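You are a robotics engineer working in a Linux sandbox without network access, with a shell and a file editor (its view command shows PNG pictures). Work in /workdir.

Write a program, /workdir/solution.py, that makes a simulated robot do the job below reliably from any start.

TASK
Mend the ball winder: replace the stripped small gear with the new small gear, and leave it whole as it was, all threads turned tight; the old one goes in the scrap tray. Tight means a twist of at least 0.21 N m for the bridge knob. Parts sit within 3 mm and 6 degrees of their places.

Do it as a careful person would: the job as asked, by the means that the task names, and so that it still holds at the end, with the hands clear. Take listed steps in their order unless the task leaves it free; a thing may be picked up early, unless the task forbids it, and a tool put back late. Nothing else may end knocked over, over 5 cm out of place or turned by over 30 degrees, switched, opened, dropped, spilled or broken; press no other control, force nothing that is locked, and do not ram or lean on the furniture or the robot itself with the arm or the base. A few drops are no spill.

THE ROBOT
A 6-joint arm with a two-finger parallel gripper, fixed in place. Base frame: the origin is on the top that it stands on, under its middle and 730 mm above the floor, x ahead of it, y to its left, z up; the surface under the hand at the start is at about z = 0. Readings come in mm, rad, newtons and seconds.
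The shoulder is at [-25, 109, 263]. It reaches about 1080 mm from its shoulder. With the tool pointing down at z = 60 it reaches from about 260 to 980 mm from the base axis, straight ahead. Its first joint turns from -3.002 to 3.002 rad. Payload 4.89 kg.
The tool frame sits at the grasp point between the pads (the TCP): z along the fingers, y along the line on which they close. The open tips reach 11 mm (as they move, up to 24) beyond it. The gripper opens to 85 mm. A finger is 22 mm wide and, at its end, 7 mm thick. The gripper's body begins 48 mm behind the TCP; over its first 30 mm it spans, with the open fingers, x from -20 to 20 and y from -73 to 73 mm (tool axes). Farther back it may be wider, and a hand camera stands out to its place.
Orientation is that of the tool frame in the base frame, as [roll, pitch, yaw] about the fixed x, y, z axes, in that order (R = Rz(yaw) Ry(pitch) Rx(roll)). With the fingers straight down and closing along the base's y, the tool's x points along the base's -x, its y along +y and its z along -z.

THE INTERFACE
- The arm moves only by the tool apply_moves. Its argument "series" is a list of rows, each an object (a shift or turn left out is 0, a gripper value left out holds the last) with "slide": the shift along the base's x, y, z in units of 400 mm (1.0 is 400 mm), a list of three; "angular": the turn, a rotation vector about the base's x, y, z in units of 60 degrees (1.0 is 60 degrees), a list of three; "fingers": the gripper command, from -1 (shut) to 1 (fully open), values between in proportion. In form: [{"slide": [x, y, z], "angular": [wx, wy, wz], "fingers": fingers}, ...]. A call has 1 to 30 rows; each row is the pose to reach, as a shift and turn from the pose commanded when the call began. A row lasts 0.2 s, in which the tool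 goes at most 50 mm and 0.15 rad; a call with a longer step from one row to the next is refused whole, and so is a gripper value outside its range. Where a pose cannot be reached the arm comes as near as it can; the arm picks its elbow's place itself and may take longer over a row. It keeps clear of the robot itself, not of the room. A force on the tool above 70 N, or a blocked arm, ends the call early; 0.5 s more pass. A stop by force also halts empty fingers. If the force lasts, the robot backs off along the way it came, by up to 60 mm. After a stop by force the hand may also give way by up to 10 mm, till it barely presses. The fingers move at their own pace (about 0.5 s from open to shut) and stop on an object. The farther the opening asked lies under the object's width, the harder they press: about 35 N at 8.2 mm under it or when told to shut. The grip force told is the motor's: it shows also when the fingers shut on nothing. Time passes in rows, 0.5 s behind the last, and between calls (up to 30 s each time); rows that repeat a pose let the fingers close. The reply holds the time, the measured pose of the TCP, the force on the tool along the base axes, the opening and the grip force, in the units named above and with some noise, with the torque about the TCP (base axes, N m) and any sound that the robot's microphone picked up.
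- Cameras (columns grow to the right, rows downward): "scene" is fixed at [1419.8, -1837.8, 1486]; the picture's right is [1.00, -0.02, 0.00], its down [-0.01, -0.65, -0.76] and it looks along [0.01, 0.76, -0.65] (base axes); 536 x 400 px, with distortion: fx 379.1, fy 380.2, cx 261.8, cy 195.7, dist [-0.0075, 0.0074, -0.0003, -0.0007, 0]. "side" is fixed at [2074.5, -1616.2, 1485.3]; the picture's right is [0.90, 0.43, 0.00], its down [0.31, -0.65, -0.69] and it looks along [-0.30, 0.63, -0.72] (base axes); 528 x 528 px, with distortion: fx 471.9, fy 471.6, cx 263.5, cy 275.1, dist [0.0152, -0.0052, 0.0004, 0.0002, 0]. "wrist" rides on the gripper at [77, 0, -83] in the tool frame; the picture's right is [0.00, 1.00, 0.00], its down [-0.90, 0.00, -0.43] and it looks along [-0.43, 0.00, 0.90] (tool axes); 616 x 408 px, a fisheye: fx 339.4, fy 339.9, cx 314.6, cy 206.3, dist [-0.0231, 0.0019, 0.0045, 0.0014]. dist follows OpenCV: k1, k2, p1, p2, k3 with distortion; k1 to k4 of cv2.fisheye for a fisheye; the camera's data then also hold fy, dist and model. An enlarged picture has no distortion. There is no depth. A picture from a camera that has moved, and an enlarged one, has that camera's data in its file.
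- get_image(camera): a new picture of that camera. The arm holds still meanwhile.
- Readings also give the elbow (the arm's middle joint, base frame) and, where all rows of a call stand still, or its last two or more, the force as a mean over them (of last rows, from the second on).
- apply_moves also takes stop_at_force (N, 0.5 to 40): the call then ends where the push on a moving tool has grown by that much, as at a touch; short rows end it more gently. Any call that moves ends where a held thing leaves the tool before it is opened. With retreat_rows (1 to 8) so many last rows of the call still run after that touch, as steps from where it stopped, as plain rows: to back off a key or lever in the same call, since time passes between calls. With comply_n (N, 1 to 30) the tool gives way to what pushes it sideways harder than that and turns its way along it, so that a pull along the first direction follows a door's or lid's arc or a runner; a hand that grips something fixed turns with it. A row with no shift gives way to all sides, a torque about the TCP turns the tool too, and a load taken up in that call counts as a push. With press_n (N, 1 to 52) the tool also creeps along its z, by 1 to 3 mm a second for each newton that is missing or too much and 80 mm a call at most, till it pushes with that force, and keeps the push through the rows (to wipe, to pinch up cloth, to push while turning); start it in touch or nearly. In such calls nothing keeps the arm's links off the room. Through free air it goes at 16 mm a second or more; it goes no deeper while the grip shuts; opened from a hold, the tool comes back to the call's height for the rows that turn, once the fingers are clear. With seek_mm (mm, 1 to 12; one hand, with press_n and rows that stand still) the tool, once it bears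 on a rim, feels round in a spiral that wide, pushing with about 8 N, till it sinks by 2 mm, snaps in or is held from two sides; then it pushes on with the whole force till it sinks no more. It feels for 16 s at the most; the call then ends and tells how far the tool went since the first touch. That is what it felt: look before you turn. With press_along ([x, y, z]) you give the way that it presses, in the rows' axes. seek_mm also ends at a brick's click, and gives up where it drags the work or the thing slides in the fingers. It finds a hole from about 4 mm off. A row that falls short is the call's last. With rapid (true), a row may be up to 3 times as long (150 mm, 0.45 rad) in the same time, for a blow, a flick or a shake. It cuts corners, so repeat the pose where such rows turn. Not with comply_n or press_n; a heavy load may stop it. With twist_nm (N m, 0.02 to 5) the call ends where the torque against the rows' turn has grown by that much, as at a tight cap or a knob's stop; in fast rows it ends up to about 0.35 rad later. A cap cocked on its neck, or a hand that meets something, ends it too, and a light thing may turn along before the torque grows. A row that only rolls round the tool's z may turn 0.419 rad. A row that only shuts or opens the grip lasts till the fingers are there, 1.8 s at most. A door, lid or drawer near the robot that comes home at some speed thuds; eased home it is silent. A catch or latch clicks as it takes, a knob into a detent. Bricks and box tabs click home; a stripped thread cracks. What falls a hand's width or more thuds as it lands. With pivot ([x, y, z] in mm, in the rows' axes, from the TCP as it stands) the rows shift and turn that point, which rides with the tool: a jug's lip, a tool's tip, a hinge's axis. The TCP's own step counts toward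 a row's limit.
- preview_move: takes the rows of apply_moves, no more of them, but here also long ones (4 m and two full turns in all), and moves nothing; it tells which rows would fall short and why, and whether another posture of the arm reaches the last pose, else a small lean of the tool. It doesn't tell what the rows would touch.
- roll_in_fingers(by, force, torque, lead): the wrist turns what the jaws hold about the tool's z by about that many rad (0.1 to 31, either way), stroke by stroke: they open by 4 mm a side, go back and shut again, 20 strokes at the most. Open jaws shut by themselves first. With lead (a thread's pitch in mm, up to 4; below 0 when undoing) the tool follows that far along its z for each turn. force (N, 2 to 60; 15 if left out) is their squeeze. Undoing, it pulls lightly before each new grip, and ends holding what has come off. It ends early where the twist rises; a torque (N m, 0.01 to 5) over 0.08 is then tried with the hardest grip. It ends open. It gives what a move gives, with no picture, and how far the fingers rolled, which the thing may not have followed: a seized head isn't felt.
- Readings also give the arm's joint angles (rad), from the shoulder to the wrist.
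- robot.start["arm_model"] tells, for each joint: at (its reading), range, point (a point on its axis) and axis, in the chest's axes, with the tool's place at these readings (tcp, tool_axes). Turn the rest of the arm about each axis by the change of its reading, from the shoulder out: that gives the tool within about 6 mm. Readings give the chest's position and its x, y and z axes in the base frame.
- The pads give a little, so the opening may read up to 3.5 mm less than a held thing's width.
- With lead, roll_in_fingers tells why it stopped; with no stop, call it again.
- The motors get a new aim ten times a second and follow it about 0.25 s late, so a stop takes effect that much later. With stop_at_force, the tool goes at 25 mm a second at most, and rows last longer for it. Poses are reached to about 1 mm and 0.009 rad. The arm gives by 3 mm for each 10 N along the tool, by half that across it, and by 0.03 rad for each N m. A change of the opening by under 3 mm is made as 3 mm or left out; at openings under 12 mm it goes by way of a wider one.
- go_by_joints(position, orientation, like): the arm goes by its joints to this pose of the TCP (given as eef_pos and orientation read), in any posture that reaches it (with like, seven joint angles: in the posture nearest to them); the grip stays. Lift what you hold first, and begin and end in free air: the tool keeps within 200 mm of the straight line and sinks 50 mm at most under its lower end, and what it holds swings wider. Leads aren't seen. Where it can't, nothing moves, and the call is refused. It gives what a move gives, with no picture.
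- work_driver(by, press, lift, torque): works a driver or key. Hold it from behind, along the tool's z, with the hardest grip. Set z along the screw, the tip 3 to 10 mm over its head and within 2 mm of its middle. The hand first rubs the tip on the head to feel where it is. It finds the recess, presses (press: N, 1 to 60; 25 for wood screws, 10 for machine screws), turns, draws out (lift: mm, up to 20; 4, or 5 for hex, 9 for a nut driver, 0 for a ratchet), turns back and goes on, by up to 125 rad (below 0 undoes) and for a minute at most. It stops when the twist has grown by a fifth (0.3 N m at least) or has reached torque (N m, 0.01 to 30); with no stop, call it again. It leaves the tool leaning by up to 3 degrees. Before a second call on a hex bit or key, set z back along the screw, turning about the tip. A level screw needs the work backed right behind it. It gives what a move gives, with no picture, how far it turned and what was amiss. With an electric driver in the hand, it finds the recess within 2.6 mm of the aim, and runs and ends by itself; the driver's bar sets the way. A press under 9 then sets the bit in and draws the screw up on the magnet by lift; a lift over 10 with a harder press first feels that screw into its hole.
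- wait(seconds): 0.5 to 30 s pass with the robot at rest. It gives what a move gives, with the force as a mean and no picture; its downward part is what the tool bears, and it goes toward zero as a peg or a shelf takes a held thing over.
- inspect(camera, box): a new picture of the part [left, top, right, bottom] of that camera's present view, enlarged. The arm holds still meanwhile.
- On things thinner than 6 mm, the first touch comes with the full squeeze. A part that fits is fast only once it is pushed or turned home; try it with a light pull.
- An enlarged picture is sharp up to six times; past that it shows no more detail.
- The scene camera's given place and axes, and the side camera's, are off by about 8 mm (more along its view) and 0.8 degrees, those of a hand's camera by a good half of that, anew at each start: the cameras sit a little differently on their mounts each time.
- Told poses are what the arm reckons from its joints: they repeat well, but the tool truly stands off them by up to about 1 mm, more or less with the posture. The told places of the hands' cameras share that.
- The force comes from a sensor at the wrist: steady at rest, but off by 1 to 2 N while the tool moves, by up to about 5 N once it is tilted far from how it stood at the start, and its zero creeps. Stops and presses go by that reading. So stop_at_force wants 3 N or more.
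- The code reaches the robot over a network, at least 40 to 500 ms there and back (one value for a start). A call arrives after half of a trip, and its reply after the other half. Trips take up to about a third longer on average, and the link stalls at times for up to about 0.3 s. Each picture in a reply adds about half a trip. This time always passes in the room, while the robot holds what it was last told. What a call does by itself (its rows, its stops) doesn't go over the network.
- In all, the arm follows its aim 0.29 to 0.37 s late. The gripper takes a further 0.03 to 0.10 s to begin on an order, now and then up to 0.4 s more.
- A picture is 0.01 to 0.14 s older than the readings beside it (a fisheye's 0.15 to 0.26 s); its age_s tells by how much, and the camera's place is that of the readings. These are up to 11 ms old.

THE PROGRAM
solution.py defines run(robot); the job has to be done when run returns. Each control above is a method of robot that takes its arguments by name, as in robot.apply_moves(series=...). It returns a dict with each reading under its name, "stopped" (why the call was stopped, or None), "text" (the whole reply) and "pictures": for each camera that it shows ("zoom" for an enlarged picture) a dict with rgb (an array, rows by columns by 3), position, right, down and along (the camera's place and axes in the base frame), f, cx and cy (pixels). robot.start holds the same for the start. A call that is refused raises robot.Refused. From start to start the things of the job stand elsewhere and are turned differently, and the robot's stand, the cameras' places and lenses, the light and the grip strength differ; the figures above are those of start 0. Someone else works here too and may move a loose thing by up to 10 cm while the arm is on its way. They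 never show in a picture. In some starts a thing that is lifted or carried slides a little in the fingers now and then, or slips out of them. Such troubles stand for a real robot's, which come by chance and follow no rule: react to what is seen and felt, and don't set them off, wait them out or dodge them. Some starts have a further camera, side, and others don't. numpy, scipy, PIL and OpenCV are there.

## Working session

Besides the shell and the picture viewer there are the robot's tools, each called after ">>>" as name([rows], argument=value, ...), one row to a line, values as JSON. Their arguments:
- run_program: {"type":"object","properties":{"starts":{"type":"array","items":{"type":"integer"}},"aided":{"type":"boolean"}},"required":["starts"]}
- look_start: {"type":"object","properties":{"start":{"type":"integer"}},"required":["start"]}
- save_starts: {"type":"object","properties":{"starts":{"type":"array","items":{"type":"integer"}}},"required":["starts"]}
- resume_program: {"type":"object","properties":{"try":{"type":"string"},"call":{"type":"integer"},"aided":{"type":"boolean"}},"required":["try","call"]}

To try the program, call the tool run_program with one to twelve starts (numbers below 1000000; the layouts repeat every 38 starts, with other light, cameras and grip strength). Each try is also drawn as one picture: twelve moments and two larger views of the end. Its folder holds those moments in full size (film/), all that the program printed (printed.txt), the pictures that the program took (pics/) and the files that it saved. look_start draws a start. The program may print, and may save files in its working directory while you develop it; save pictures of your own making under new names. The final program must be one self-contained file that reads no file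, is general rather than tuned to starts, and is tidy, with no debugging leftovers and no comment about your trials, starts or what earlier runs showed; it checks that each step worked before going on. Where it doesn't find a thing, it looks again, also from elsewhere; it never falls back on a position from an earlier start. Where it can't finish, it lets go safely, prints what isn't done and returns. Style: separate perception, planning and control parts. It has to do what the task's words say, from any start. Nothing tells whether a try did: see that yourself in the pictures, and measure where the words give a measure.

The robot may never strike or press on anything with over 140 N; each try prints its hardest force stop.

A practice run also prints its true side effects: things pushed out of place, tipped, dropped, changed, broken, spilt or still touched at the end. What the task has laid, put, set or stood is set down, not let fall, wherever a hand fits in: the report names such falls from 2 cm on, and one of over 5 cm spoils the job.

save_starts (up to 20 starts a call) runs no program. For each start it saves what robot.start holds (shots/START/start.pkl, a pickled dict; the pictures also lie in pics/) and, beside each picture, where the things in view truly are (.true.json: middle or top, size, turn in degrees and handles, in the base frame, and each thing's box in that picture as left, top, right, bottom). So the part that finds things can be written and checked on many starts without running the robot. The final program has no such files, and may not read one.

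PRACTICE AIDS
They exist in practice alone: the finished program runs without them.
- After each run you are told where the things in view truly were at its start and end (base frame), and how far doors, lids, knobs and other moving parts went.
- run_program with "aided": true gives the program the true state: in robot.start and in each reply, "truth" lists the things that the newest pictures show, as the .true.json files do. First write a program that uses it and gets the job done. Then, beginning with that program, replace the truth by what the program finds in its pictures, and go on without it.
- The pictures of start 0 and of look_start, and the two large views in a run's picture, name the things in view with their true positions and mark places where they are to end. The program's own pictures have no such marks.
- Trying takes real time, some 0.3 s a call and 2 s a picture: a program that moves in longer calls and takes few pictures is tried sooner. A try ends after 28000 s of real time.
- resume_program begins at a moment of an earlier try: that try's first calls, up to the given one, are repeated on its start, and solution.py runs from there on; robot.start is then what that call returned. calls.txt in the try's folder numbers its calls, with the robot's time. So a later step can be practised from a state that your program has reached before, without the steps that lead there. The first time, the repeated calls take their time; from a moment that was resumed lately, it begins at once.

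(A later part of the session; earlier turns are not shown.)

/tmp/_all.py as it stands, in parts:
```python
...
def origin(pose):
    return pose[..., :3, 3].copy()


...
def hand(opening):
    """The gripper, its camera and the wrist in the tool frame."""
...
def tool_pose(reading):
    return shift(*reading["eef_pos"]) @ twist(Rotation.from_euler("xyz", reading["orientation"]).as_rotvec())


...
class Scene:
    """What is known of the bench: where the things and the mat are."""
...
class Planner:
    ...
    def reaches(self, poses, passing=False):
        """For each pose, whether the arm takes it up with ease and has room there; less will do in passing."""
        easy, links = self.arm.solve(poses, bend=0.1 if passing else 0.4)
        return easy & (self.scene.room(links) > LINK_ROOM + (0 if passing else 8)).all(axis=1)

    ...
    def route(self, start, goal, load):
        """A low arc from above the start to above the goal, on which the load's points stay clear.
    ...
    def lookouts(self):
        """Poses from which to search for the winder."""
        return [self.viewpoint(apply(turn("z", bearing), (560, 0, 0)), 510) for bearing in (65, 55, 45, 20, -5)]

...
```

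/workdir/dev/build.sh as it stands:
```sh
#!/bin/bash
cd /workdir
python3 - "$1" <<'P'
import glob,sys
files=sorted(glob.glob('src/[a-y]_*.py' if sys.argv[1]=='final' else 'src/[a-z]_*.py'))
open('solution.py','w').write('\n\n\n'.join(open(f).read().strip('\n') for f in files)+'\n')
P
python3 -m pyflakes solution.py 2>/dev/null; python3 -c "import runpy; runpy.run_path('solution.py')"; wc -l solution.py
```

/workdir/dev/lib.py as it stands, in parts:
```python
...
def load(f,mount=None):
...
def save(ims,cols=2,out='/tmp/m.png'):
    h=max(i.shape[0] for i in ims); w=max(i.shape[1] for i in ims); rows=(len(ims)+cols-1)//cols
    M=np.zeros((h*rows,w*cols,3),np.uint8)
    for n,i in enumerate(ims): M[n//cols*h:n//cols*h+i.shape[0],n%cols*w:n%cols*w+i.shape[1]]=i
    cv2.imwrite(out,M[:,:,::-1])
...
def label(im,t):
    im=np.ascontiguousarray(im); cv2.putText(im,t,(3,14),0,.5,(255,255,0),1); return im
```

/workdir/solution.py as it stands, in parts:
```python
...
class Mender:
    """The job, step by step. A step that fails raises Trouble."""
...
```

>>> run_program(starts=[215,237,238,239,240,241,242,243,244,245,246,247], aided=false)

```text
start 215: the program ran to its end; ended at 1337 s after 651 calls; force stops 0; side effects: none; picture: runs/046_start215/film.png
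truly, at the start (base frame, mm): wooden gear middle [265.0, 475.0, 58.0], turned 90.0 degrees; new small gear middle [415.0, 317.0, 27.0], turned -45.0 degrees; gear bridge middle [265.0, 436.0, 61.0], turned 90.0 degrees; platter middle [265.0, 380.0, 75.0], turned 90.0 degrees; winding cone middle [265.0, 380.0, 122.0], turned 90.0 degrees; winder crank middle [288.0, 475.0, 95.0], turned 90.0 degrees; end cap middle [265.0, 380.0, 174.0], turned 90.0 degrees; stripped small gear middle [265.0, 380.0, 52.0], turned 90.0 degrees; winder scrap top [370.0, 720.0, 13.0], turned 90.0 degrees; ball winder leaflet middle [7.0, 430.0, 213.0], turned 90.0 degrees
truly, at the end (base frame, mm): wooden gear middle [264.0, 475.0, 58.0], turned 90.0 degrees; new small gear middle [264.0, 380.0, 52.0], turned -41.0 degrees; gear bridge middle [264.0, 436.0, 61.0], turned 90.0 degrees; platter middle [264.0, 379.0, 75.0], turned 90.0 degrees; winding cone middle [265.0, 379.0, 122.0], turned 90.0 degrees; bridge knob middle [264.0, 311.0, 75.0], turned -143.0 degrees; bridge knob middle [265.0, 559.0, 75.0], turned -145.0 degrees; winder crank middle [287.0, 475.0, 95.0], turned 90.0 degrees; end cap middle [264.0, 379.0, 174.0], turned 90.0 degrees; stripped small gear middle [371.0, 720.0, 31.0], turned 75.0 degrees; winder scrap top [370.0, 720.0, 13.0], turned 90.0 degrees; ball winder base middle [264.0, 424.0, 93.0], turned 90.0 degrees; ball winder kit board middle [310.0, 430.0, 5.0], turned 90.0 degrees; ball winder leaflet middle [7.0, 430.0, 213.0], turned 90.0 degrees; scrap tray middle [370.0, 720.0, 23.0], turned 90.0 degrees
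left bridge knob: it slipped from the fingers
The winder is mended.

start 237: the program ran to its end; ended at 1462 s after 613 calls; force stops 0; side effects: none; picture: runs/046_start237/film.png
truly, at the start (base frame, mm): wooden gear middle [265.0, 525.0, 58.0], turned 90.0 degrees; new small gear middle [460.0, 262.0, 27.0], turned -84.0 degrees; gear bridge middle [265.0, 486.0, 61.0], turned 90.0 degrees; platter middle [265.0, 430.0, 75.0], turned 90.0 degrees; winding cone middle [265.0, 430.0, 122.0], turned 90.0 degrees; bridge knob middle [265.0, 362.0, 75.0], turned 90.0 degrees; bridge knob middle [265.0, 610.0, 75.0], turned 90.0 degrees; winder crank middle [288.0, 525.0, 95.0], turned 90.0 degrees; end cap middle [265.0, 430.0, 174.0], turned 90.0 degrees; stripped small gear middle [265.0, 430.0, 52.0], turned 90.0 degrees; winder scrap top [370.0, 770.0, 13.0], turned 90.0 degrees; ball winder base middle [265.0, 475.0, 93.0], turned 90.0 degrees; ball winder kit board middle [310.0, 480.0, 5.0], turned 90.0 degrees
truly, at the end (base frame, mm): wooden gear middle [264.0, 524.0, 58.0], turned 89.0 degrees; new small gear middle [263.0, 430.0, 52.0], turned -91.0 degrees; gear bridge middle [263.0, 486.0, 61.0], turned 89.0 degrees; platter middle [263.0, 430.0, 75.0], turned 85.0 degrees; winding cone middle [263.0, 429.0, 122.0], turned 90.0 degrees; bridge knob middle [263.0, 361.0, 75.0], turned 117.0 degrees; bridge knob middle [265.0, 609.0, 75.0], turned 120.0 degrees; winder crank middle [287.0, 524.0, 95.0], turned 90.0 degrees; end cap middle [263.0, 429.0, 174.0], turned 90.0 degrees; stripped small gear middle [371.0, 770.0, 31.0], turned 50.0 degrees; winder scrap top [371.0, 771.0, 13.0], turned 90.0 degrees;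 ball winder base middle [264.0, 474.0, 93.0], turned 89.0 degrees; ball winder kit board middle [311.0, 481.0, 5.0], turned 90.0 degrees; ball winder leaflet middle [7.0, 480.0, 213.0], turned 90.0 degrees; scrap tray middle [371.0, 771.0, 23.0], turned 90.0 degrees
The winder is mended.

start 238: the program ran to its end; ended at 1509 s after 611 calls; force stops 0; side effects: none; picture: runs/046_start238/film.png
truly, at the start (base frame, mm): wooden gear middle [215.0, 575.0, 58.0], turned 90.0 degrees; new small gear middle [257.0, 310.0, 27.0], turned 30.0 degrees; gear bridge middle [215.0, 536.0, 61.0], turned 90.0 degrees; platter middle [215.0, 480.0, 75.0], turned 90.0 degrees; winding cone middle [215.0, 480.0, 122.0], turned 90.0 degrees; bridge knob middle [215.0, 412.0, 75.0], turned 90.0 degrees; bridge knob middle [215.0, 660.0, 75.0], turned 90.0 degrees; winder crank middle [238.0, 575.0, 95.0], turned 90.0 degrees; end cap middle [215.0, 480.0, 174.0], turned 90.0 degrees; stripped small gear middle [215.0, 480.0, 52.0], turned 90.0 degrees; winder scrap top [320.0, 820.0, 13.0], turned 90.0 degrees; ball winder leaflet middle [-43.0, 530.0, 213.0], turned 90.0 degrees; ball winder base middle [215.0, 525.0, 93.0], turned 90.0 degrees; ball winder kit board middle [260.0, 530.0, 5.0], turned 90.0 degrees
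truly, at the end (base frame, mm): wooden gear middle [214.0, 573.0, 58.0], turned 89.0 degrees; new small gear middle [213.0, 478.0, 52.0], turned 24.0 degrees; gear bridge middle [214.0, 533.0, 61.0], turned 90.0 degrees; platter middle [214.0, 478.0, 75.0], turned 90.0 degrees; winding cone middle [213.0, 478.0, 122.0], turned 90.0 degrees; bridge knob middle [213.0, 410.0, 75.0], turned 142.0 degrees; bridge knob middle [215.0, 658.0, 75.0], turned 107.0 degrees; winder crank middle [237.0, 573.0, 95.0], turned 90.0 degrees; end cap middle [213.0, 478.0, 174.0], turned 91.0 degrees; stripped small gear middle [320.0, 820.0, 31.0], turned 50.0 degrees; winder scrap top [321.0, 820.0, 13.0], turned 90.0 degrees; ball winder base middle [214.0, 523.0, 93.0], turned 89.0 degrees; ball winder kit board middle [261.0, 530.0, 5.0], turned 90.0 degrees; ball winder leaflet middle [-43.0, 530.0, 213.0], turned 90.0 degrees; scrap tray middle [321.0, 820.0, 23.0], turned 90.0 degrees
The winder is mended.

start 239: the program ran to its end; ended at 1436 s after 676 calls; force stops 0; side effects: none; picture: runs/046_start239/film.png
truly, at the start (base frame, mm): wooden gear middle [265.0, 475.0, 58.0], turned 90.0 degrees; new small gear middle [389.0, 429.0, 27.0], turned -47.0 degrees; gear bridge middle [265.0, 436.0, 61.0], turned 90.0 degrees; platter middle [265.0, 380.0, 75.0], turned 90.0 degrees; winding cone middle [265.0, 380.0, 122.0], turned 90.0 degrees; bridge knob middle [265.0, 312.0, 75.0], turned 90.0 degrees; bridge knob middle [265.0, 560.0, 75.0], turned 90.0 degrees; winder crank middle [288.0, 475.0, 95.0], turned 90.0 degrees; end cap middle [265.0, 380.0, 174.0], turned 90.0 degrees; stripped small gear middle [265.0, 380.0, 52.0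], turned 90.0 degrees; winder scrap top [370.0, 720.0, 13.0], turned 90.0 degrees; ball winder base middle [265.0, 425.0, 93.0], turned 90.0 degrees; ball winder kit board middle [310.0, 430.0, 5.0], turned 90.0 degrees; ball winder leaflet middle [7.0, 430.0, 213.0], turned 90.0 degrees
truly, at the end (base frame, mm): wooden gear middle [264.0, 475.0, 58.0], turned 89.0 degrees; new small gear middle [263.0, 380.0, 52.0], turned -41.0 degrees; gear bridge middle [264.0, 436.0, 61.0], turned 90.0 degrees; platter middle [264.0, 380.0, 75.0], turned 87.0 degrees; winding cone middle [263.0, 380.0, 122.0], turned 91.0 degrees; bridge knob middle [262.0, 312.0, 75.0], turned -173.0 degrees; bridge knob middle [265.0, 560.0, 75.0], turned 128.0 degrees; winder crank middle [287.0, 475.0, 95.0], turned 89.0 degrees; end cap middle [263.0, 380.0, 174.0], turned 90.0 degrees; stripped small gear middle [370.0, 721.0, 31.0], turned 75.0 degrees; winder scrap top [371.0, 721.0, 13.0], turned 90.0 degrees; ball winder base middle [263.0, 425.0, 93.0], turned 89.0 degrees; ball winder kit board middle [311.0, 431.0, 5.0], turned 90.0 degrees; ball winder leaflet middle [6.0, 431.0, 213.0], turned 90.0 degrees; scrap tray middle [371.0, 721.0, 23.0], turned 90.0 degrees
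left bridge knob: it has to be set down and taken anew
The winder is mended.

start 240: the program ran to its end; ended at 7 s after 5 calls; force stops 0; side effects: none; picture: runs/046_start240/film.png
truly, at the start (base frame, mm): wooden gear middle [265.0, 525.0, 58.0], turned 90.0 degrees; new small gear middle [415.0, 210.0, 27.0], turned 42.0 degrees; gear bridge middle [265.0, 486.0, 61.0], turned 90.0 degrees; platter middle [265.0, 430.0, 75.0], turned 90.0 degrees; winding cone middle [265.0, 430.0, 122.0], turned 90.0 degrees; bridge knob middle [265.0, 362.0, 75.0], turned 90.0 degrees; bridge knob middle [265.0, 610.0, 75.0], turned 90.0 degrees; winder crank middle [288.0, 525.0, 95.0], turned 90.0 degrees; end cap middle [265.0, 430.0, 174.0], turned 90.0 degrees; stripped small gear middle [265.0, 430.0, 52.0], turned 90.0 degrees; winder scrap top [244.0, 707.0, 13.0], turned 173.0 degrees; ball winder leaflet middle [7.0, 480.0, 213.0], turned 90.0 degrees
truly, at the end (base frame, mm): wooden gear middle [265.0, 525.0, 58.0], turned 90.0 degrees; new small gear middle [415.0, 210.0, 27.0], turned 42.0 degrees; gear bridge middle [265.0, 486.0, 61.0], turned 90.0 degrees; platter middle [265.0, 430.0, 75.0], turned 90.0 degrees; winding cone middle [265.0, 430.0, 122.0], turned 90.0 degrees; bridge knob middle [265.0, 362.0, 75.0], turned 90.0 degrees; bridge knob middle [265.0, 610.0, 75.0], turned 90.0 degrees; winder crank middle [288.0, 525.0, 95.0], turned 90.0 degrees; end cap middle [265.0, 430.0, 174.0], turned 90.0 degrees; stripped small gear middle [265.0, 430.0, 52.0], turned 90.0 degrees; winder scrap top [244.0, 707.0, 13.0], turned 173.0 degrees; ball winder leaflet middle [7.0, 480.0, 213.0], turned 90.0 degrees
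Stopped, because the winder was not found. Not done: survey the bench, take off the end cap, take off the winding cone, take off the platter, take off the crank, take off the right bridge knob, take off the left bridge knob, take off the gear bridge, scrap the stripped gear, put on the new gear, put on the gear bridge, put on the left bridge knob, put on the right bridge knob, put on the crank, put on the platter, put on the winding cone, put on the end cap, check the scrap tray.

start 241: the program ran to its end; ended at 1348 s after 614 calls; force stops 0; side effects: none; picture: runs/046_start241/film.png
truly, at the start (base frame, mm): wooden gear middle [265.0, 475.0, 58.0], turned 90.0 degrees; new small gear middle [411.0, 220.0, 27.0], turned 99.0 degrees; gear bridge middle [265.0, 436.0, 61.0], turned 90.0 degrees; platter middle [265.0, 380.0, 75.0], turned 90.0 degrees; winding cone middle [265.0, 380.0, 122.0], turned 90.0 degrees; bridge knob middle [265.0, 312.0, 75.0], turned 90.0 degrees; bridge knob middle [265.0, 560.0, 75.0], turned 90.0 degrees; winder crank middle [288.0, 475.0, 95.0], turned 90.0 degrees; end cap middle [265.0, 380.0, 174.0], turned 90.0 degrees; stripped small gear middle [265.0, 380.0, 52.0], turned 90.0 degrees; winder scrap top [370.0, 720.0, 13.0], turned 90.0 degrees
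truly, at the end (base frame, mm): wooden gear middle [263.0, 474.0, 58.0], turned 89.0 degrees; new small gear middle [263.0, 379.0, 52.0], turned 106.0 degrees; gear bridge middle [263.0, 435.0, 61.0], turned 89.0 degrees; platter middle [263.0, 379.0, 75.0], turned 88.0 degrees; winding cone middle [263.0, 378.0, 122.0], turned 90.0 degrees; bridge knob middle [262.0, 311.0, 75.0], turned 123.0 degrees; bridge knob middle [264.0, 559.0, 75.0], turned 131.0 degrees; winder crank middle [286.0, 474.0, 95.0], turned 90.0 degrees; end cap middle [263.0, 379.0, 174.0], turned 90.0 degrees; stripped small gear middle [372.0, 721.0, 31.0], turned 75.0 degrees; winder scrap top [371.0, 721.0, 13.0], turned 90.0 degrees; ball winder base middle [263.0, 424.0, 93.0], turned 89.0 degrees; ball winder kit board middle [311.0, 431.0, 5.0], turned 90.0 degrees; ball winder leaflet middle [7.0, 430.0, 213.0], turned 90.0 degrees; scrap tray middle [371.0, 721.0, 23.0], turned 90.0 degrees
The winder is mended.

start 242: the program ran to its end; ended at 1131 s after 439 calls; force stops 0; side effects: winder crank on the floor; picture: runs/046_start242/film.png
truly, at the start (base frame, mm): wooden gear middle [215.0, 575.0, 58.0], turned 90.0 degrees; new small gear middle [321.0, 190.0, 27.0], turned -50.0 degrees; gear bridge middle [215.0, 536.0, 61.0], turned 90.0 degrees; platter middle [215.0, 480.0, 75.0], turned 90.0 degrees; winding cone middle [215.0, 480.0, 122.0], turned 90.0 degrees; bridge knob middle [215.0, 412.0, 75.0], turned 90.0 degrees; bridge knob middle [215.0, 660.0, 75.0], turned 90.0 degrees; winder crank middle [238.0, 575.0, 95.0], turned 90.0 degrees; end cap middle [215.0, 480.0, 174.0], turned 90.0 degrees; stripped small gear middle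 [215.0, 480.0, 52.0], turned 90.0 degrees; winder scrap top [320.0, 820.0, 13.0], turned 90.0 degrees; ball winder leaflet middle [-43.0, 530.0, 213.0], turned 90.0 degrees; ball winder base middle [215.0, 525.0, 93.0], turned 90.0 degrees; ball winder kit board middle [260.0, 530.0, 5.0], turned 90.0 degrees; scrap tray middle [320.0, 820.0, 23.0], turned 90.0 degrees
truly, at the end (base frame, mm): wooden gear middle [215.0, 575.0, 58.0], turned 89.0 degrees; new small gear middle [321.0, 190.0, 27.0], turned -50.0 degrees; gear bridge middle [215.0, 536.0, 61.0], turned 90.0 degrees; platter middle [260.0, 295.0, 14.0], turned 90.0 degrees; winding cone middle [199.0, 752.0, 51.0], turned 90.0 degrees; bridge knob middle [215.0, 412.0, 75.0], turned 90.0 degrees; bridge knob middle [215.0, 660.0, 75.0], turned 90.0 degrees; winder crank middle [601.0, 370.0, -720.0], turned 89.0 degrees; end cap middle [332.0, 704.0, 17.0], turned 90.0 degrees; stripped small gear middle [215.0, 480.0, 52.0], turned 90.0 degrees; winder scrap top [320.0, 820.0, 13.0], turned 90.0 degrees; ball winder base middle [215.0, 525.0, 93.0], turned 90.0 degrees; ball winder kit board middle [260.0, 530.0, 5.0], turned 90.0 degrees; ball winder leaflet middle [-43.0, 530.0, 213.0], turned 90.0 degrees; scrap tray middle [320.0, 820.0, 23.0], turned 90.0 degrees
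crank: it does not come off
crank: it slipped from the fingers
crank: the crank was not found
crank: the crank was not found
crank: the crank was not found
crank: the crank was not found
crank: the crank was not found
crank: the crank was not found
crank: the crank was not found
crank: the crank was not found
Stopped, because the crank could not be moved. Not done: take off the crank, take off the right bridge knob, take off the left bridge knob, take off the gear bridge, scrap the stripped gear, put on the new gear, put on the gear bridge, put on the left bridge knob, put on the right bridge knob, put on the crank, put on the platter, put on the winding cone, put on the end cap, check the scrap tray.

start 243: the program ran to its end; ended at 1343 s after 639 calls; force stops 0; side effects: none; picture: runs/046_start243/film.png
truly, at the start (base frame, mm): wooden gear middle [265.0, 525.0, 58.0], turned 90.0 degrees; new small gear middle [462.0, 250.0, 27.0], turned 110.0 degrees; gear bridge middle [265.0, 486.0, 61.0], turned 90.0 degrees; platter middle [265.0, 430.0, 75.0], turned 90.0 degrees; winding cone middle [265.0, 430.0, 122.0], turned 90.0 degrees; bridge knob middle [265.0, 362.0, 75.0], turned 90.0 degrees; bridge knob middle [265.0, 610.0, 75.0], turned 90.0 degrees; winder crank middle [288.0, 525.0, 95.0], turned 90.0 degrees; end cap middle [265.0, 430.0, 174.0], turned 90.0 degrees; stripped small gear middle [265.0, 430.0, 52.0], turned 90.0 degrees; winder scrap top [370.0, 770.0, 13.0], turned 90.0 degrees; ball winder leaflet middle [7.0, 480.0, 213.0], turned 90.0 degrees; ball winder base middle [265.0, 475.0, 93.0], turned 90.0 degrees; ball winder kit board middle [310.0, 480.0, 5.0], turned 90.0 degrees; scrap tray middle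 [370.0, 770.0, 23.0], turned 90.0 degrees
truly, at the end (base frame, mm): wooden gear middle [264.0, 524.0, 58.0], turned 90.0 degrees; new small gear middle [263.0, 429.0, 52.0], turned 106.0 degrees; gear bridge middle [263.0, 484.0, 61.0], turned 89.0 degrees; platter middle [263.0, 429.0, 75.0], turned 91.0 degrees; winding cone middle [263.0, 429.0, 122.0], turned 90.0 degrees; bridge knob middle [262.0, 361.0, 75.0], turned 123.0 degrees; bridge knob middle [264.0, 609.0, 75.0], turned 88.0 degrees; winder crank middle [287.0, 524.0, 95.0], turned 90.0 degrees; end cap middle [263.0, 429.0, 174.0], turned 90.0 degrees; stripped small gear middle [370.0, 771.0, 31.0], turned 50.0 degrees; winder scrap top [371.0, 771.0, 13.0], turned 90.0 degrees; ball winder base middle [263.0, 474.0, 93.0], turned 90.0 degrees; ball winder kit board middle [311.0, 481.0, 5.0], turned 90.0 degrees; ball winder leaflet middle [7.0, 480.0, 213.0], turned 90.0 degrees; scrap tray middle [371.0, 771.0, 23.0], turned 90.0 degrees
The winder is mended.

start 244: the program ran to its end; ended at 1294 s after 622 calls; force stops 0; side effects: none; picture: runs/046_start244/film.png
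truly, at the start (base frame, mm): wooden gear middle [265.0, 525.0, 58.0], turned 90.0 degrees; new small gear middle [305.0, 228.0, 27.0], turned -136.0 degrees; gear bridge middle [265.0, 486.0, 61.0], turned 90.0 degrees; platter middle [265.0, 430.0, 75.0], turned 90.0 degrees; winding cone middle [265.0, 430.0, 122.0], turned 90.0 degrees; bridge knob middle [265.0, 362.0, 75.0], turned 90.0 degrees; bridge knob middle [265.0, 610.0, 75.0], turned 90.0 degrees; winder crank middle [288.0, 525.0, 95.0], turned 90.0 degrees; end cap middle [265.0, 430.0, 174.0], turned 90.0 degrees; stripped small gear middle [265.0, 430.0, 52.0], turned 90.0 degrees; winder scrap top [370.0, 770.0, 13.0], turned 90.0 degrees; ball winder leaflet middle [5.0, 482.0, 213.0], turned 90.0 degrees; ball winder base middle [265.0, 475.0, 93.0], turned 90.0 degrees; ball winder kit board middle [310.0, 480.0, 5.0], turned 90.0 degrees
truly, at the end (base frame, mm): wooden gear middle [263.0, 524.0, 58.0], turned 89.0 degrees; new small gear middle [262.0, 429.0, 52.0], turned -140.0 degrees; gear bridge middle [263.0, 485.0, 61.0], turned 89.0 degrees; platter middle [262.0, 429.0, 75.0], turned 89.0 degrees; winding cone middle [262.0, 429.0, 122.0], turned 90.0 degrees; bridge knob middle [260.0, 361.0, 75.0], turned 105.0 degrees; bridge knob middle [264.0, 609.0, 75.0], turned 130.0 degrees; winder crank middle [286.0, 523.0, 95.0], turned 89.0 degrees; end cap middle [261.0, 429.0, 174.0], turned 114.0 degrees; stripped small gear middle [370.0, 771.0, 31.0], turned 46.0 degrees; winder scrap top [371.0, 771.0, 13.0], turned 90.0 degrees; ball winder base middle [262.0, 474.0, 93.0], turned 89.0 degrees; ball winder kit board middle [311.0, 481.0, 5.0], turned 90.0 degrees; ball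 winder leaflet middle [5.0, 482.0, 213.0], turned 90.0 degrees; scrap tray middle [371.0, 771.0, 23.0], turned 90.0 degrees
The winder is mended.

start 245: the program ran to its end; ended at 1301 s after 608 calls; force stops 0; side effects: none; picture: runs/046_start245/film.png
truly, at the start (base frame, mm): wooden gear middle [265.0, 575.0, 58.0], turned 90.0 degrees; new small gear middle [434.0, 471.0, 27.0], turned -37.0 degrees; gear bridge middle [265.0, 536.0, 61.0], turned 90.0 degrees; platter middle [265.0, 480.0, 75.0], turned 90.0 degrees; winding cone middle [265.0, 480.0, 122.0], turned 90.0 degrees; bridge knob middle [265.0, 412.0, 75.0], turned 90.0 degrees; bridge knob middle [265.0, 660.0, 75.0], turned 90.0 degrees; winder crank middle [288.0, 575.0, 95.0], turned 90.0 degrees; end cap middle [265.0, 480.0, 174.0], turned 90.0 degrees; stripped small gear middle [265.0, 480.0, 52.0], turned 90.0 degrees; winder scrap top [370.0, 820.0, 13.0], turned 90.0 degrees; ball winder leaflet middle [7.0, 530.0, 213.0], turned 90.0 degrees; ball winder base middle [265.0, 525.0, 93.0], turned 90.0 degrees; ball winder kit board middle [310.0, 530.0, 5.0], turned 90.0 degrees
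truly, at the end (base frame, mm): wooden gear middle [264.0, 573.0, 58.0], turned 89.0 degrees; new small gear middle [264.0, 478.0, 52.0], turned -41.0 degrees; gear bridge middle [264.0, 534.0, 61.0], turned 90.0 degrees; platter middle [264.0, 478.0, 75.0], turned 90.0 degrees; winding cone middle [264.0, 478.0, 122.0], turned 90.0 degrees; bridge knob middle [263.0, 410.0, 75.0], turned 127.0 degrees; bridge knob middle [265.0, 658.0, 75.0], turned 102.0 degrees; winder crank middle [287.0, 573.0, 95.0], turned 89.0 degrees; end cap middle [264.0, 478.0, 174.0], turned 90.0 degrees; stripped small gear middle [371.0, 820.0, 31.0], turned 50.0 degrees; winder scrap top [371.0, 820.0, 13.0], turned 90.0 degrees; ball winder base middle [264.0, 523.0, 93.0], turned 90.0 degrees; ball winder kit board middle [311.0, 530.0, 5.0], turned 90.0 degrees; ball winder leaflet middle [7.0, 530.0, 213.0], turned 90.0 degrees; scrap tray middle [371.0, 820.0, 23.0], turned 90.0 degrees
The winder is mended.

start 246: the program ran to its end; ended at 1527 s after 667 calls; force stops 0; side effects: none; picture: runs/046_start246/film.png
truly, at the start (base frame, mm): wooden gear middle [215.0, 575.0, 58.0], turned 90.0 degrees; new small gear middle [403.0, 378.0, 27.0], turned -127.0 degrees; gear bridge middle [215.0, 536.0, 61.0], turned 90.0 degrees; platter middle [215.0, 480.0, 75.0], turned 90.0 degrees; winding cone middle [215.0, 480.0, 122.0], turned 90.0 degrees; bridge knob middle [215.0, 412.0, 75.0], turned 90.0 degrees; bridge knob middle [215.0, 660.0, 75.0], turned 90.0 degrees; winder crank middle [238.0, 575.0, 95.0], turned 90.0 degrees; end cap middle [215.0, 480.0, 174.0], turned 90.0 degrees; stripped small gear middle [215.0, 480.0, 52.0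], turned 90.0 degrees; winder scrap top [320.0, 820.0, 13.0], turned 90.0 degrees; ball winder base middle [215.0, 525.0, 93.0], turned 90.0 degrees; ball winder kit board middle [260.0, 530.0, 5.0], turned 90.0 degrees
truly, at the end (base frame, mm): wooden gear middle [214.0, 572.0, 58.0], turned 89.0 degrees; new small gear middle [212.0, 478.0, 52.0], turned -124.0 degrees; gear bridge middle [213.0, 533.0, 61.0], turned 89.0 degrees; platter middle [212.0, 477.0, 75.0], turned 90.0 degrees; winding cone middle [212.0, 478.0, 122.0], turned 89.0 degrees; bridge knob middle [211.0, 410.0, 75.0], turned 97.0 degrees; bridge knob middle [215.0, 658.0, 75.0], turned 111.0 degrees; winder crank middle [237.0, 572.0, 95.0], turned 89.0 degrees; end cap middle [212.0, 478.0, 174.0], turned 90.0 degrees; stripped small gear middle [319.0, 820.0, 31.0], turned 50.0 degrees; winder scrap top [321.0, 820.0, 13.0], turned 90.0 degrees; ball winder base middle [213.0, 523.0, 93.0], turned 89.0 degrees; ball winder kit board middle [261.0, 530.0, 5.0], turned 90.0 degrees; ball winder leaflet middle [-43.0, 530.0, 213.0], turned 90.0 degrees; scrap tray middle [321.0, 820.0, 23.0], turned 90.0 degrees
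gear bridge: it has to be set down and taken anew
The winder is mended.

start 247: the program ran to its end; ended at 1601 s after 640 calls; force stops 0; side effects: none; picture: runs/046_start247/film.png
truly, at the start (base frame, mm): wooden gear middle [265.0, 525.0, 58.0], turned 90.0 degrees; new small gear middle [264.0, 251.0, 27.0], turned -39.0 degrees; gear bridge middle [265.0, 486.0, 61.0], turned 90.0 degrees; platter middle [265.0, 430.0, 75.0], turned 90.0 degrees; winding cone middle [265.0, 430.0, 122.0], turned 90.0 degrees; bridge knob middle [265.0, 362.0, 75.0], turned 90.0 degrees; bridge knob middle [265.0, 610.0, 75.0], turned 90.0 degrees; winder crank middle [288.0, 525.0, 95.0], turned 90.0 degrees; end cap middle [265.0, 430.0, 174.0], turned 90.0 degrees; stripped small gear middle [265.0, 430.0, 52.0], turned 90.0 degrees; ball winder leaflet middle [7.0, 480.0, 213.0], turned 90.0 degrees
truly, at the end (base frame, mm): wooden gear middle [264.0, 525.0, 58.0], turned 89.0 degrees; new small gear middle [263.0, 430.0, 52.0], turned -41.0 degrees; gear bridge middle [263.0, 485.0, 61.0], turned 89.0 degrees; platter middle [263.0, 430.0, 75.0], turned 90.0 degrees; winding cone middle [263.0, 430.0, 122.0], turned 90.0 degrees; bridge knob middle [262.0, 362.0, 75.0], turned 130.0 degrees; bridge knob middle [265.0, 610.0, 75.0], turned -141.0 degrees; winder crank middle [287.0, 525.0, 95.0], turned 90.0 degrees; end cap middle [262.0, 430.0, 174.0], turned 90.0 degrees; stripped small gear middle [371.0, 771.0, 31.0], turned 50.0 degrees; winder scrap top [371.0, 771.0, 13.0], turned 90.0 degrees; ball winder base middle [263.0, 475.0, 93.0], turned 89.0 degrees; ball winder kit board middle [311.0, 481.0, 5.0], turned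 90.0 degrees; ball winder leaflet middle [7.0, 480.0, 213.0], turned 90.0 degrees; scrap tray middle [371.0, 771.0, 23.0], turned 90.0 degrees
The winder is mended.
```

```bash
cd /workdir && cat runs/046_start240/calls.txt; sed -n 100,150p runs/046_start242/calls.txt | tr '\n' ';'; echo; ls runs/046_start242/pics | grep png | sed -n 38,64p | tr '\n' ' '; for d in runs/046_start2*; do [ $d != runs/046_start242 ] && rm -rf $d/pics; done
```

```text
1 1.2 s apply_moves
2 2.5 s apply_moves
3 3.8 s apply_moves
4 5.1 s apply_moves
5 6.4 s apply_moves
100 216.4 s apply_moves;101 216.9 s get_image;102 220.2 s apply_moves;103 223.9 s apply_moves;104 224.1 s get_image;105 224.6 s inspect;106 229.2 s apply_moves;107 230.8 s apply_moves;108 234.1 s apply_moves;109 235.6 s apply_moves;110 237.0 s apply_moves;111 238.9 s apply_moves;112 239.2 s get_image;113 239.6 s inspect;114 241.5 s apply_moves;115 241.8 s get_image;116 242.2 s inspect;117 246.3 s apply_moves;118 248.2 s apply_moves;119 250.7 s apply_moves;120 253.6 s apply_moves;121 253.8 s get_image;122 257.1 s apply_moves;123 257.4 s get_image;124 261.1 s apply_moves;125 261.4 s get_image;126 268.8 s apply_moves;127 269.1 s get_image;128 269.6 s inspect;129 281.9 s apply_moves;130 282.2 s get_image;131 282.6 s inspect;132 286.3 s apply_moves;133 286.6 s get_image;134 287.0 s inspect;135 294.3 s apply_moves;136 294.6 s get_image;137 298.1 s apply_moves;138 298.4 s get_image;139 301.6 s apply_moves;140 302.0 s get_image;141 308.9 s apply_moves;142 309.2 s get_image;143 309.7 s inspect;144 313.9 s apply_moves;145 314.2 s get_image;146 314.6 s inspect;147 318.1 s apply_moves;148 318.4 s get_image;149 318.8 s inspect;150 321.9 s apply_moves;
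087_wrist.png 088_zoom.png 092_wrist.png 093_zoom.png 099_wrist.png 101_wrist.png 105_wrist.png 106_zoom.png 111_wrist.png 112_zoom.png 115_wrist.png 116_zoom.png 122_wrist.png 125_wrist.png 128_wrist.png 129_zoom.png 137_wrist.png 138_zoom.png 141_wrist.png 142_zoom.png 147_wrist.png 150_wrist.png 152_wrist.png 154_wrist.png 155_zoom.png 158_wrist.png 159_zoom.png 
```

>>> save_starts(starts=[240])

```text
shots/240: start.pkl, pics/000_scene.true.json, pics/000_wrist.true.json, pics/000_side.true.json
```

```bash
cd /workdir && cat > /tmp/a.py <<'E'
import sys; sys.path.insert(0,'dev')
from lib import *
d=pickle.load(open(f'shots/240/start.pkl','rb'))
print(d['text'])
sc=Scene(); pl=Planner(d,sc); st=tool_pose(d)
for g in pl.lookouts()[:2]:
    path=pl.route(st,g,hand(85).skin); print([origin(p) for p in path[:3]], pl.reaches(path,passing=True)[:25].astype(int))
E
OMP_NUM_THREADS=1 python3 /tmp/a.py
```

```text
clock: 0.0
eef_pos: [-99.5, 375.0, 341.0]
orientation: [-3.142, 0.0, 3.142]
ft_force: [0.0, 0.0, 0.0]
torque: [0.0, 0.0, 0.0]
width: 85.1
gripper_force: 0.0
joint angles: [1.639, -0.227, 0.0, 2.04, 1.813, 1.571, 1.639]
elbow: [58.8, -95.9, 677.0]
chest position: [0.1, -0.1, 262.9]
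chest axes: [[1.0, -0.0002, 0.0], [0.0002, 1.0, 0.0], [0.0, 0.0, 1.0]]
[array([-90.09, 385.42, 406.36]), array([-85.19, 390.55, 406.44]), array([-80.18, 395.61, 406.52])] [0 0 0 0 0 0 0 0 0 0 0 0 1 1 1 1 1 1 1 1 1 1 1 1 1]
[array([-89.67, 385.08, 406.34]), array([-84.57, 390.02, 406.41]), array([-79.36, 394.9 , 406.48])] [0 0 0 0 0 0 0 0 0 0 0 0 0 1 1 1 1 1 1 1 1 1 1 1 1]
```

```bash
cd /workdir && cat > /tmp/a.py <<'E'
import sys,json,os; sys.path.insert(0,'dev')
from lib import *
D='runs/046_start242/pics/'
fs=sorted(f for f in os.listdir(D) if f.endswith('png'))
calls=[l.split() for l in open('runs/046_start242/calls.txt') if 'get_image' in l or 'inspect' in l]
fs=fs[-len(calls):]
ims=[]
for f,c in zip(fs,calls):
    if 101<=int(c[0])<=121:
        J=json.load(open(D+f[:-3]+'json')); print(c[0],f,np.array(J['position']))
        im=cv2.imread(D+f)[:,:,::-1]; k=300/im.shape[0]; ims.append(label(cv2.resize(im,None,fx=k,fy=k,interpolation=cv2.INTER_AREA),'call '+c[0]))
save(ims,3)
E
OMP_NUM_THREADS=1 python3 /tmp/a.py
```

```text
101 125_wrist.png [137.6 575.8 239. ]
104 128_wrist.png [138.3 575.1 179.1]
105 129_zoom.png [138.3 575.1 179.1]
112 137_wrist.png [139.1 574.9 204. ]
113 138_zoom.png [139.1 574.9 204. ]
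115 141_wrist.png [138.9 575.  211.5]
116 142_zoom.png [138.9 575.  211.5]
121 147_wrist.png [454.1 312.1 313.7]
```

View /tmp/m.png

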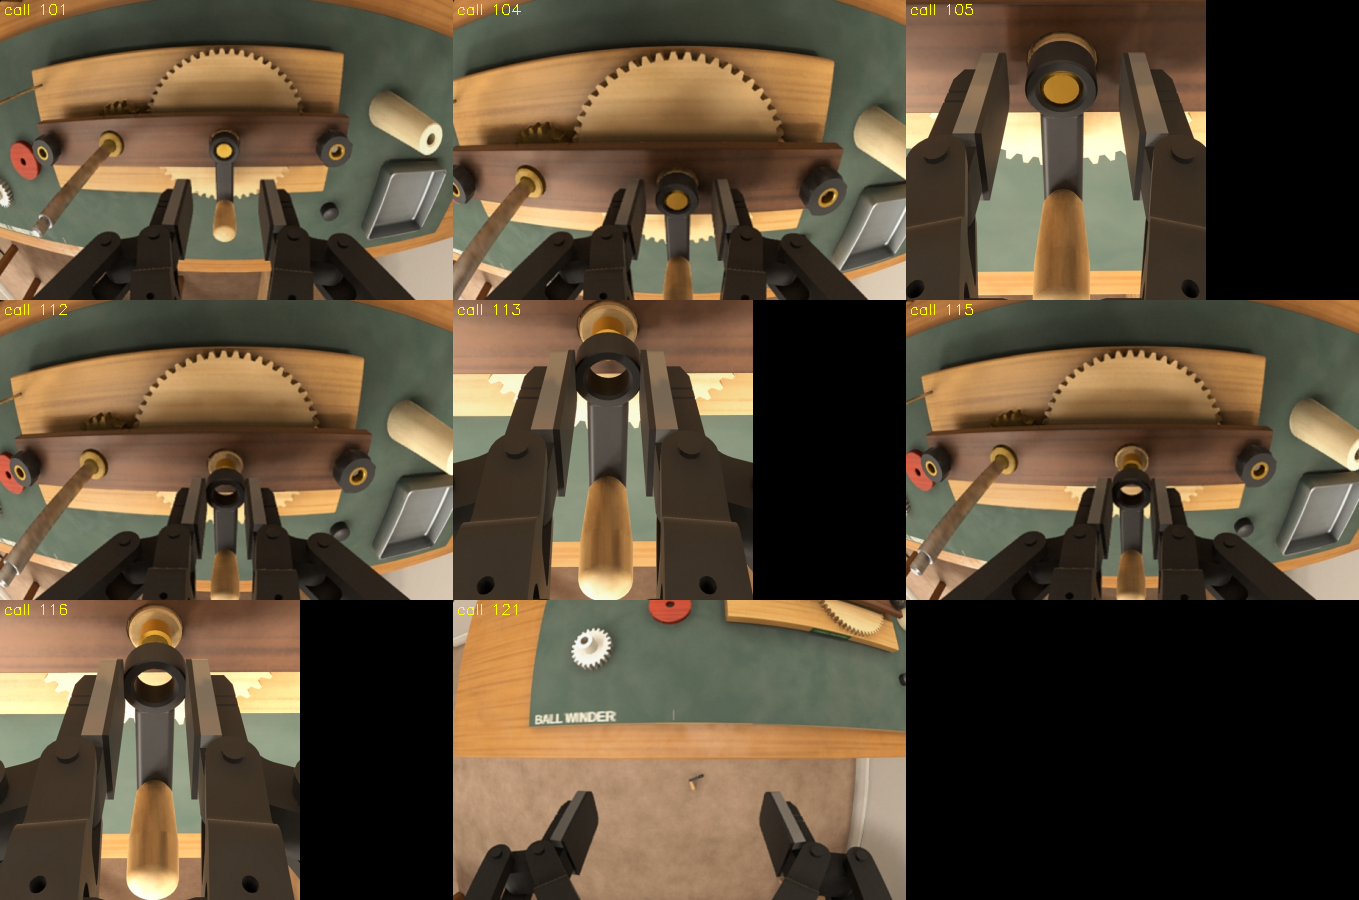

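```bash
cd /workdir && grep -h -A14 "TAKE crank" runs/034_start20[1-9]/log.txt runs/034_start21*/log.txt | grep -A1 "force': 24" | grep -v "^--" | cut -c1-170 | sed 's/ o \[[^]]*\]//' | head -24; dev/build.sh && cat >> solution.py <<'E'
_steps = Mender.steps
Mender.steps = lambda m: _steps(m)[:5]
E
```

```text
[108 253s]     . apply 12 {'stop_at_force': 24} p [265.  475.4 110.8] f [ 0.4 -0.1 -0.6] tz -0.01 w 22.0 37.1 pop  
[109 255s]     . apply 5 {'stop_at_force': 12} p [264.8 475.9 121.6] f [ 0.3 -0.  -0.2] tz 0.0 w 22.0 37.3   
[108 221s]     . apply 12 {'stop_at_force': 24} p [265.2 525.6 110.6] f [-0.1 -0.  -0.7] tz -0.01 w 22.0 43.5 pop  
[109 223s]     . apply 4 {'stop_at_force': 12} p [265.2 525.5 120.4] f [-0.2  0.2 -1.3] tz 0.0 w 22.0 43.6   
[108 242s]     . apply 12 {'stop_at_force': 24} p [263.7 474.9 109.9] f [ 0.6 -0.2 -0.3] tz -0.01 w 22.1 39.7 pop  
[109 244s]     . apply 5 {'stop_at_force': 12} p [263.9 474.7 121.8] f [ 0.2 -0.3 -0.1] tz -0.03 w 22.1 39.6   
[108 218s]     . apply 12 {'stop_at_force': 24} p [215.7 575.2 110.6] f [-0.3 -0.5 -0.7] tz -0.01 w 22.1 36.0 pop  
[109 220s]     . apply 5 {'stop_at_force': 12} p [215.7 575.1 121.6] f [-0.3 -0.6 -0.5] tz -0.02 w 22.1 35.9   
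[108 207s]     . apply 12 {'stop_at_force': 24} p [265.8 526.1 111.5] f [ 0.3  0.2 -0.6] tz -0.02 w 22.0 40.7 pop  
[109 209s]     . apply 5 {'stop_at_force': 12} p [265.7 525.8 120.8] f [ 0.1  0.4 -0.6] tz 0.0 w 22.0 41.1   
[108 236s]     . apply 12 {'stop_at_force': 24} p [264.5 524.5 110.8] f [ 0.2 -0.8 -1.1] tz 0.01 w 22.0 43.3 pop  
[109 237s]     . apply 5 {'stop_at_force': 12} p [264.4 524.9 121.2] f [ 0.2 -0.3 -0.8] tz 0.03 w 22.0 43.8   
[99 222s]     . apply 12 {'stop_at_force': 24} p [264.7 574.9 110.2] f [-0.6  0.5 -0.6] tz -0.01 w 22.0 42.4 pop  
[100 224s]     . apply 5 {'stop_at_force': 12} p [264.6 574.9 120.6] f [-0.4  0.7 -0.5] tz -0.01 w 22.0 43.1   
[108 209s]     . apply 12 {'stop_at_force': 24} p [215.2 575.1 110.9] f [0.1 0.5 0.1] tz -0.03 w 22.1 44.4 pop  
[109 211s]     . apply 5 {'stop_at_force': 12} p [215.1 575.1 120.3] f [0.1 0.2 0.5] tz -0.01 w 22.1 44.4   
[108 210s]     . apply 12 {'stop_at_force': 24} p [265.1 526.5 110.3] f [ 0.3  0.  -0.2] tz -0.01 w 22.0 46.1 pop  
[109 212s]     . apply 5 {'stop_at_force': 12} p [264.7 526.3 120.4] f [ 0.8 -0.  -0.8] tz 0.01 w 22.0 45.3   
[142 289s]     . apply 12 {'stop_at_force': 24} p [265.  525.6 110.6] f [0.4 0.7 0.7] tz 0.0 w 22.0 38.6 pop  
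[143 291s]     . apply 5 {'stop_at_force': 12} p [264.8 525.6 120.8] f [-0.1  0.4  0.4] tz -0.01 w 22.0 39.2   
[108 200s]     . apply 12 {'stop_at_force': 24} p [264.8 525.3 110.8] f [-0.4 -0.7 -1.1] tz -0.03 w 22.0 43.1 pop  
[109 202s]     . apply 4 {'stop_at_force': 12} p [264.7 525.3 120.7] f [-0.1 -0.8 -1.1] tz -0.03 w 22.0 42.7   
[108 204s]     . apply 12 {'stop_at_force': 24} p [263.8 523.9 111.7] f [-0.2 -0.1 -0.8] tz -0.02 w 22.0 40.9 pop  
[109 206s]     . apply 5 {'stop_at_force': 12} p [263.9 524.1 121.7] f [ 0.2 -0.4 -1.2] tz -0.02 w 22.0 41.3   
1976 solution.py
```

>>> run_program(starts=[242], aided=true)

```text
start 242: the program ran to its end; ended at 258 s after 122 calls; force stops 0; side effects: none; picture: runs/048_start242/film.png
truly, at the start (base frame, mm): wooden gear middle [215.0, 575.0, 58.0], turned 90.0 degrees; new small gear middle [321.0, 190.0, 27.0], turned -50.0 degrees; gear bridge middle [215.0, 536.0, 61.0], turned 90.0 degrees; platter middle [215.0, 480.0, 75.0], turned 90.0 degrees; winding cone middle [215.0, 480.0, 122.0], turned 90.0 degrees; bridge knob middle [215.0, 412.0, 75.0], turned 90.0 degrees; bridge knob middle [215.0, 660.0, 75.0], turned 90.0 degrees; winder crank middle [238.0, 575.0, 95.0], turned 90.0 degrees; end cap middle [215.0, 480.0, 174.0], turned 90.0 degrees; stripped small gear middle [215.0, 480.0, 52.0], turned 90.0 degrees; winder scrap top [320.0, 820.0, 13.0], turned 90.0 degrees; ball winder leaflet middle [-43.0, 530.0, 213.0], turned 90.0 degrees; ball winder base middle [215.0, 525.0, 93.0], turned 90.0 degrees; ball winder kit board middle [260.0, 530.0, 5.0], turned 90.0 degrees; scrap tray middle [320.0, 820.0, 23.0], turned 90.0 degrees
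truly, at the end (base frame, mm): wooden gear middle [215.0, 575.0, 58.0], turned 90.0 degrees; new small gear middle [321.0, 190.0, 27.0], turned -50.0 degrees; gear bridge middle [215.0, 536.0, 61.0], turned 90.0 degrees; platter middle [261.0, 296.0, 14.0], turned 84.0 degrees; winding cone middle [200.0, 752.0, 51.0], turned 90.0 degrees; bridge knob middle [215.0, 412.0, 75.0], turned 90.0 degrees; bridge knob middle [215.0, 660.0, 75.0], turned 90.0 degrees; winder crank middle [177.0, 848.0, 33.0], turned 90.0 degrees; end cap middle [332.0, 704.0, 17.0], turned 90.0 degrees; stripped small gear middle [215.0, 480.0, 52.0], turned 90.0 degrees; winder scrap top [320.0, 820.0, 13.0], turned 90.0 degrees; ball winder base middle [215.0, 525.0, 93.0], turned 90.0 degrees; ball winder kit board middle [260.0, 530.0, 5.0], turned 90.0 degrees; ball winder leaflet middle [-43.0, 530.0, 213.0], turned 90.0 degrees; scrap tray middle [320.0, 820.0, 23.0], turned 90.0 degrees
The winder is mended.
```

```bash
cd /workdir && d=$(ls -d runs/*_start242 | tail -1); grep -A2 "force': 24" $d/log.txt | head -3 | cut -c1-200; awk '/TAKE crank/{p=1} p' $d/log.txt | head -28 | cut -c1-220
```

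```text
[47 115s]     . apply 12 {'stop_at_force': 24} p [215.  480.2 205.7] o [0 0] f [-0.1 -0.2 -0.6] tz -0.01 w 22.1 44.7 pop  
[48 117s]     . apply 5 {'stop_at_force': 12} p [214.6 480.1 216.2] o [0 0] f [-0.2 -0.1 -0.7] tz -0.03 w 22.1 45.4   
[50 117s]   inhand v_0050 end cap 0.95 slid [ 0.1  0.4 -0.3 -0.  -0.2  0. ] at [215.  480.6 199.1] err [0.  0.6 0.1] yaw 90.3/90.0 lean 0.2/0
[99 211s] TAKE crank 
[99 211s]   grasp crank [215.2 575.1  95.7] [0. 0.] w 22 rest lean 0 usual
[100 215s]     . apply 13  p [215.2 575.  156.1] o [0 0] f [0.2 0.3 0.4] tz 0.0 w 35.6 0.2   
[101 215s]   sight v_0101 winder 0.89 moved [-0.3 -0.5 -0.2] at [215.  524.6  92. ] err [-0.  -0.4 -1. ] yaw 90.0/90.0 lean 0.0/0
[101 215s]   onpost v_0101 crank 0.79 [ 0.2 -0.3  0.5  0.   0.  -0.1] at [237.7 574.8  94.5] err [-0.3 -0.2 -0.5] yaw 89.9/90.0 lean 0.0/0
[101 215s]   SEARCH v_0101 1 crank 0.79 at [237.7 574.8  94.5] err [-0.3 -0.2 -0.5] yaw 89.9/90.0 lean 0.0/0
[102 219s]     . apply 3  p [215.2 575.1 156. ] o [0 0] f [-0.1 -0.1  0.7] tz 0.0 w 35.6 0.1   
[103 223s]     . apply 14 {'stop_at_force': 6.0} p [215.4 574.5  95.5] o [0 0] f [-0.   0.   0.7] tz 0.0 w 35.6 0.1   
[105 223s]   sight v_0105 crank 0.85 moved [-0.1  0.2 -0. ] at [237.3 575.   94.8] err [-0.7  0.  -0.2] yaw 90.0/90.0 lean 0.8/0
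[106 225s]     . apply 3 {'stop_at_force': 6.0} p [215.  575.7  96.5] o [0 0] f [ 0.  -0.3  0.2] tz -0.02 w 35.6 0.1   
[107 227s]     . apply 3  p [214.9 574.8  96.5] o [0 0] f [-0.1 -2.4  0.8] tz -0.02 w 22.1 44.5   
[108 230s]     . apply 12 {'stop_at_force': 24} p [215.1 574.9 110.4] o [0 0] f [ 0.1 -0.2 -0.6] tz -0.02 w 22.1 45.5 pop  
[109 232s]     . apply 5 {'stop_at_force': 12} p [214.8 575.5 120.4] o [0 0] f [-0.2 -0.1 -0.3] tz -0.02 w 22.1 44.5   
[111 232s]   inhand v_0111 crank 0.79 slid [ 0.1  1.4  0.1 -0.2 -0.5 -0. ] at [236.9 576.2 118.8] err [-1.1  0.2 -0.2] yaw 90.0/90.0 lean 1.3/0
[111 232s] PARK crank
[111 232s]   spot crank [153.5 848.2   9.1] lean 0 hand [0.2 1. ]
[112 238s]     . apply 13  p [153.6 847.4 135.3] o [0 1] f [-0.3 -0.2  0.1] tz -0.02 w 22.1 44.4   
[113 242s]     . apply 19 {'stop_at_force': 6.0} p [153.7 847.2  53.7] o [0 1] f [ 0.1 -0.2  0.2] tz -0.02 w 22.1 44.6   
[115 242s]   inhand v_0115 crank 0.82 slid [ 0.  -0.1  0.1 -0.  -0.2 -0.2] at [175.7 847.7  51.7] err [-1.3  0.7 -0.3] yaw 90.0/90.0 lean 0.4/1
[116 245s]     . apply 5 {'stop_at_force': 6.0} p [153.8 847.   41. ] o [0 1] f [ 0.1 -0.1  0.5] tz -0.01 w 22.1 44.6   
[117 247s]     . apply 15 {'stop_at_force': 4} p [153.9 847.5  35.1] o [0 1] f [-0.1 -0.3  0.8] tz -0.02 w 22.1 45.3  stopped in row 7: the force on the tool changed by as much as was asked; the commanded pos 
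[118 249s]     . apply 3  p [154.  847.6  35.1] o [0 1] f [ 0.1 -0.2  0.3] tz -0.02 w 35.6 0.1   
[119 252s]     . apply 8  p [155.8 847.8  95. ] o [0 1] f [-0.2 -0.2 -0.3] tz -0.01 w 35.6 0.1   
[120 252s]   sight v_0120 crank 0.83 moved [-0.1 -0.5 -0. ] at [175.9 847.7  33.5] err [-1.1 -0.3  0.5] yaw 90.1/90.0 lean 0.0/3
[120 252s]   SEARCH v_0120 1 crank 0.83 at [175.9 847.7  33.4] err [-1.1 -0.3  0.4] yaw 90.0/90.0 lean 0.1/3
[120 252s] WITHDRAW 
[121 257s]     . apply 13  p [329.  524.8 293.1] o [ 0 25] f [ 0.8 -0.5 -0.2] tz -0.03 w 85.1 0.1   
[122 257s] cpu 47.242751345
```

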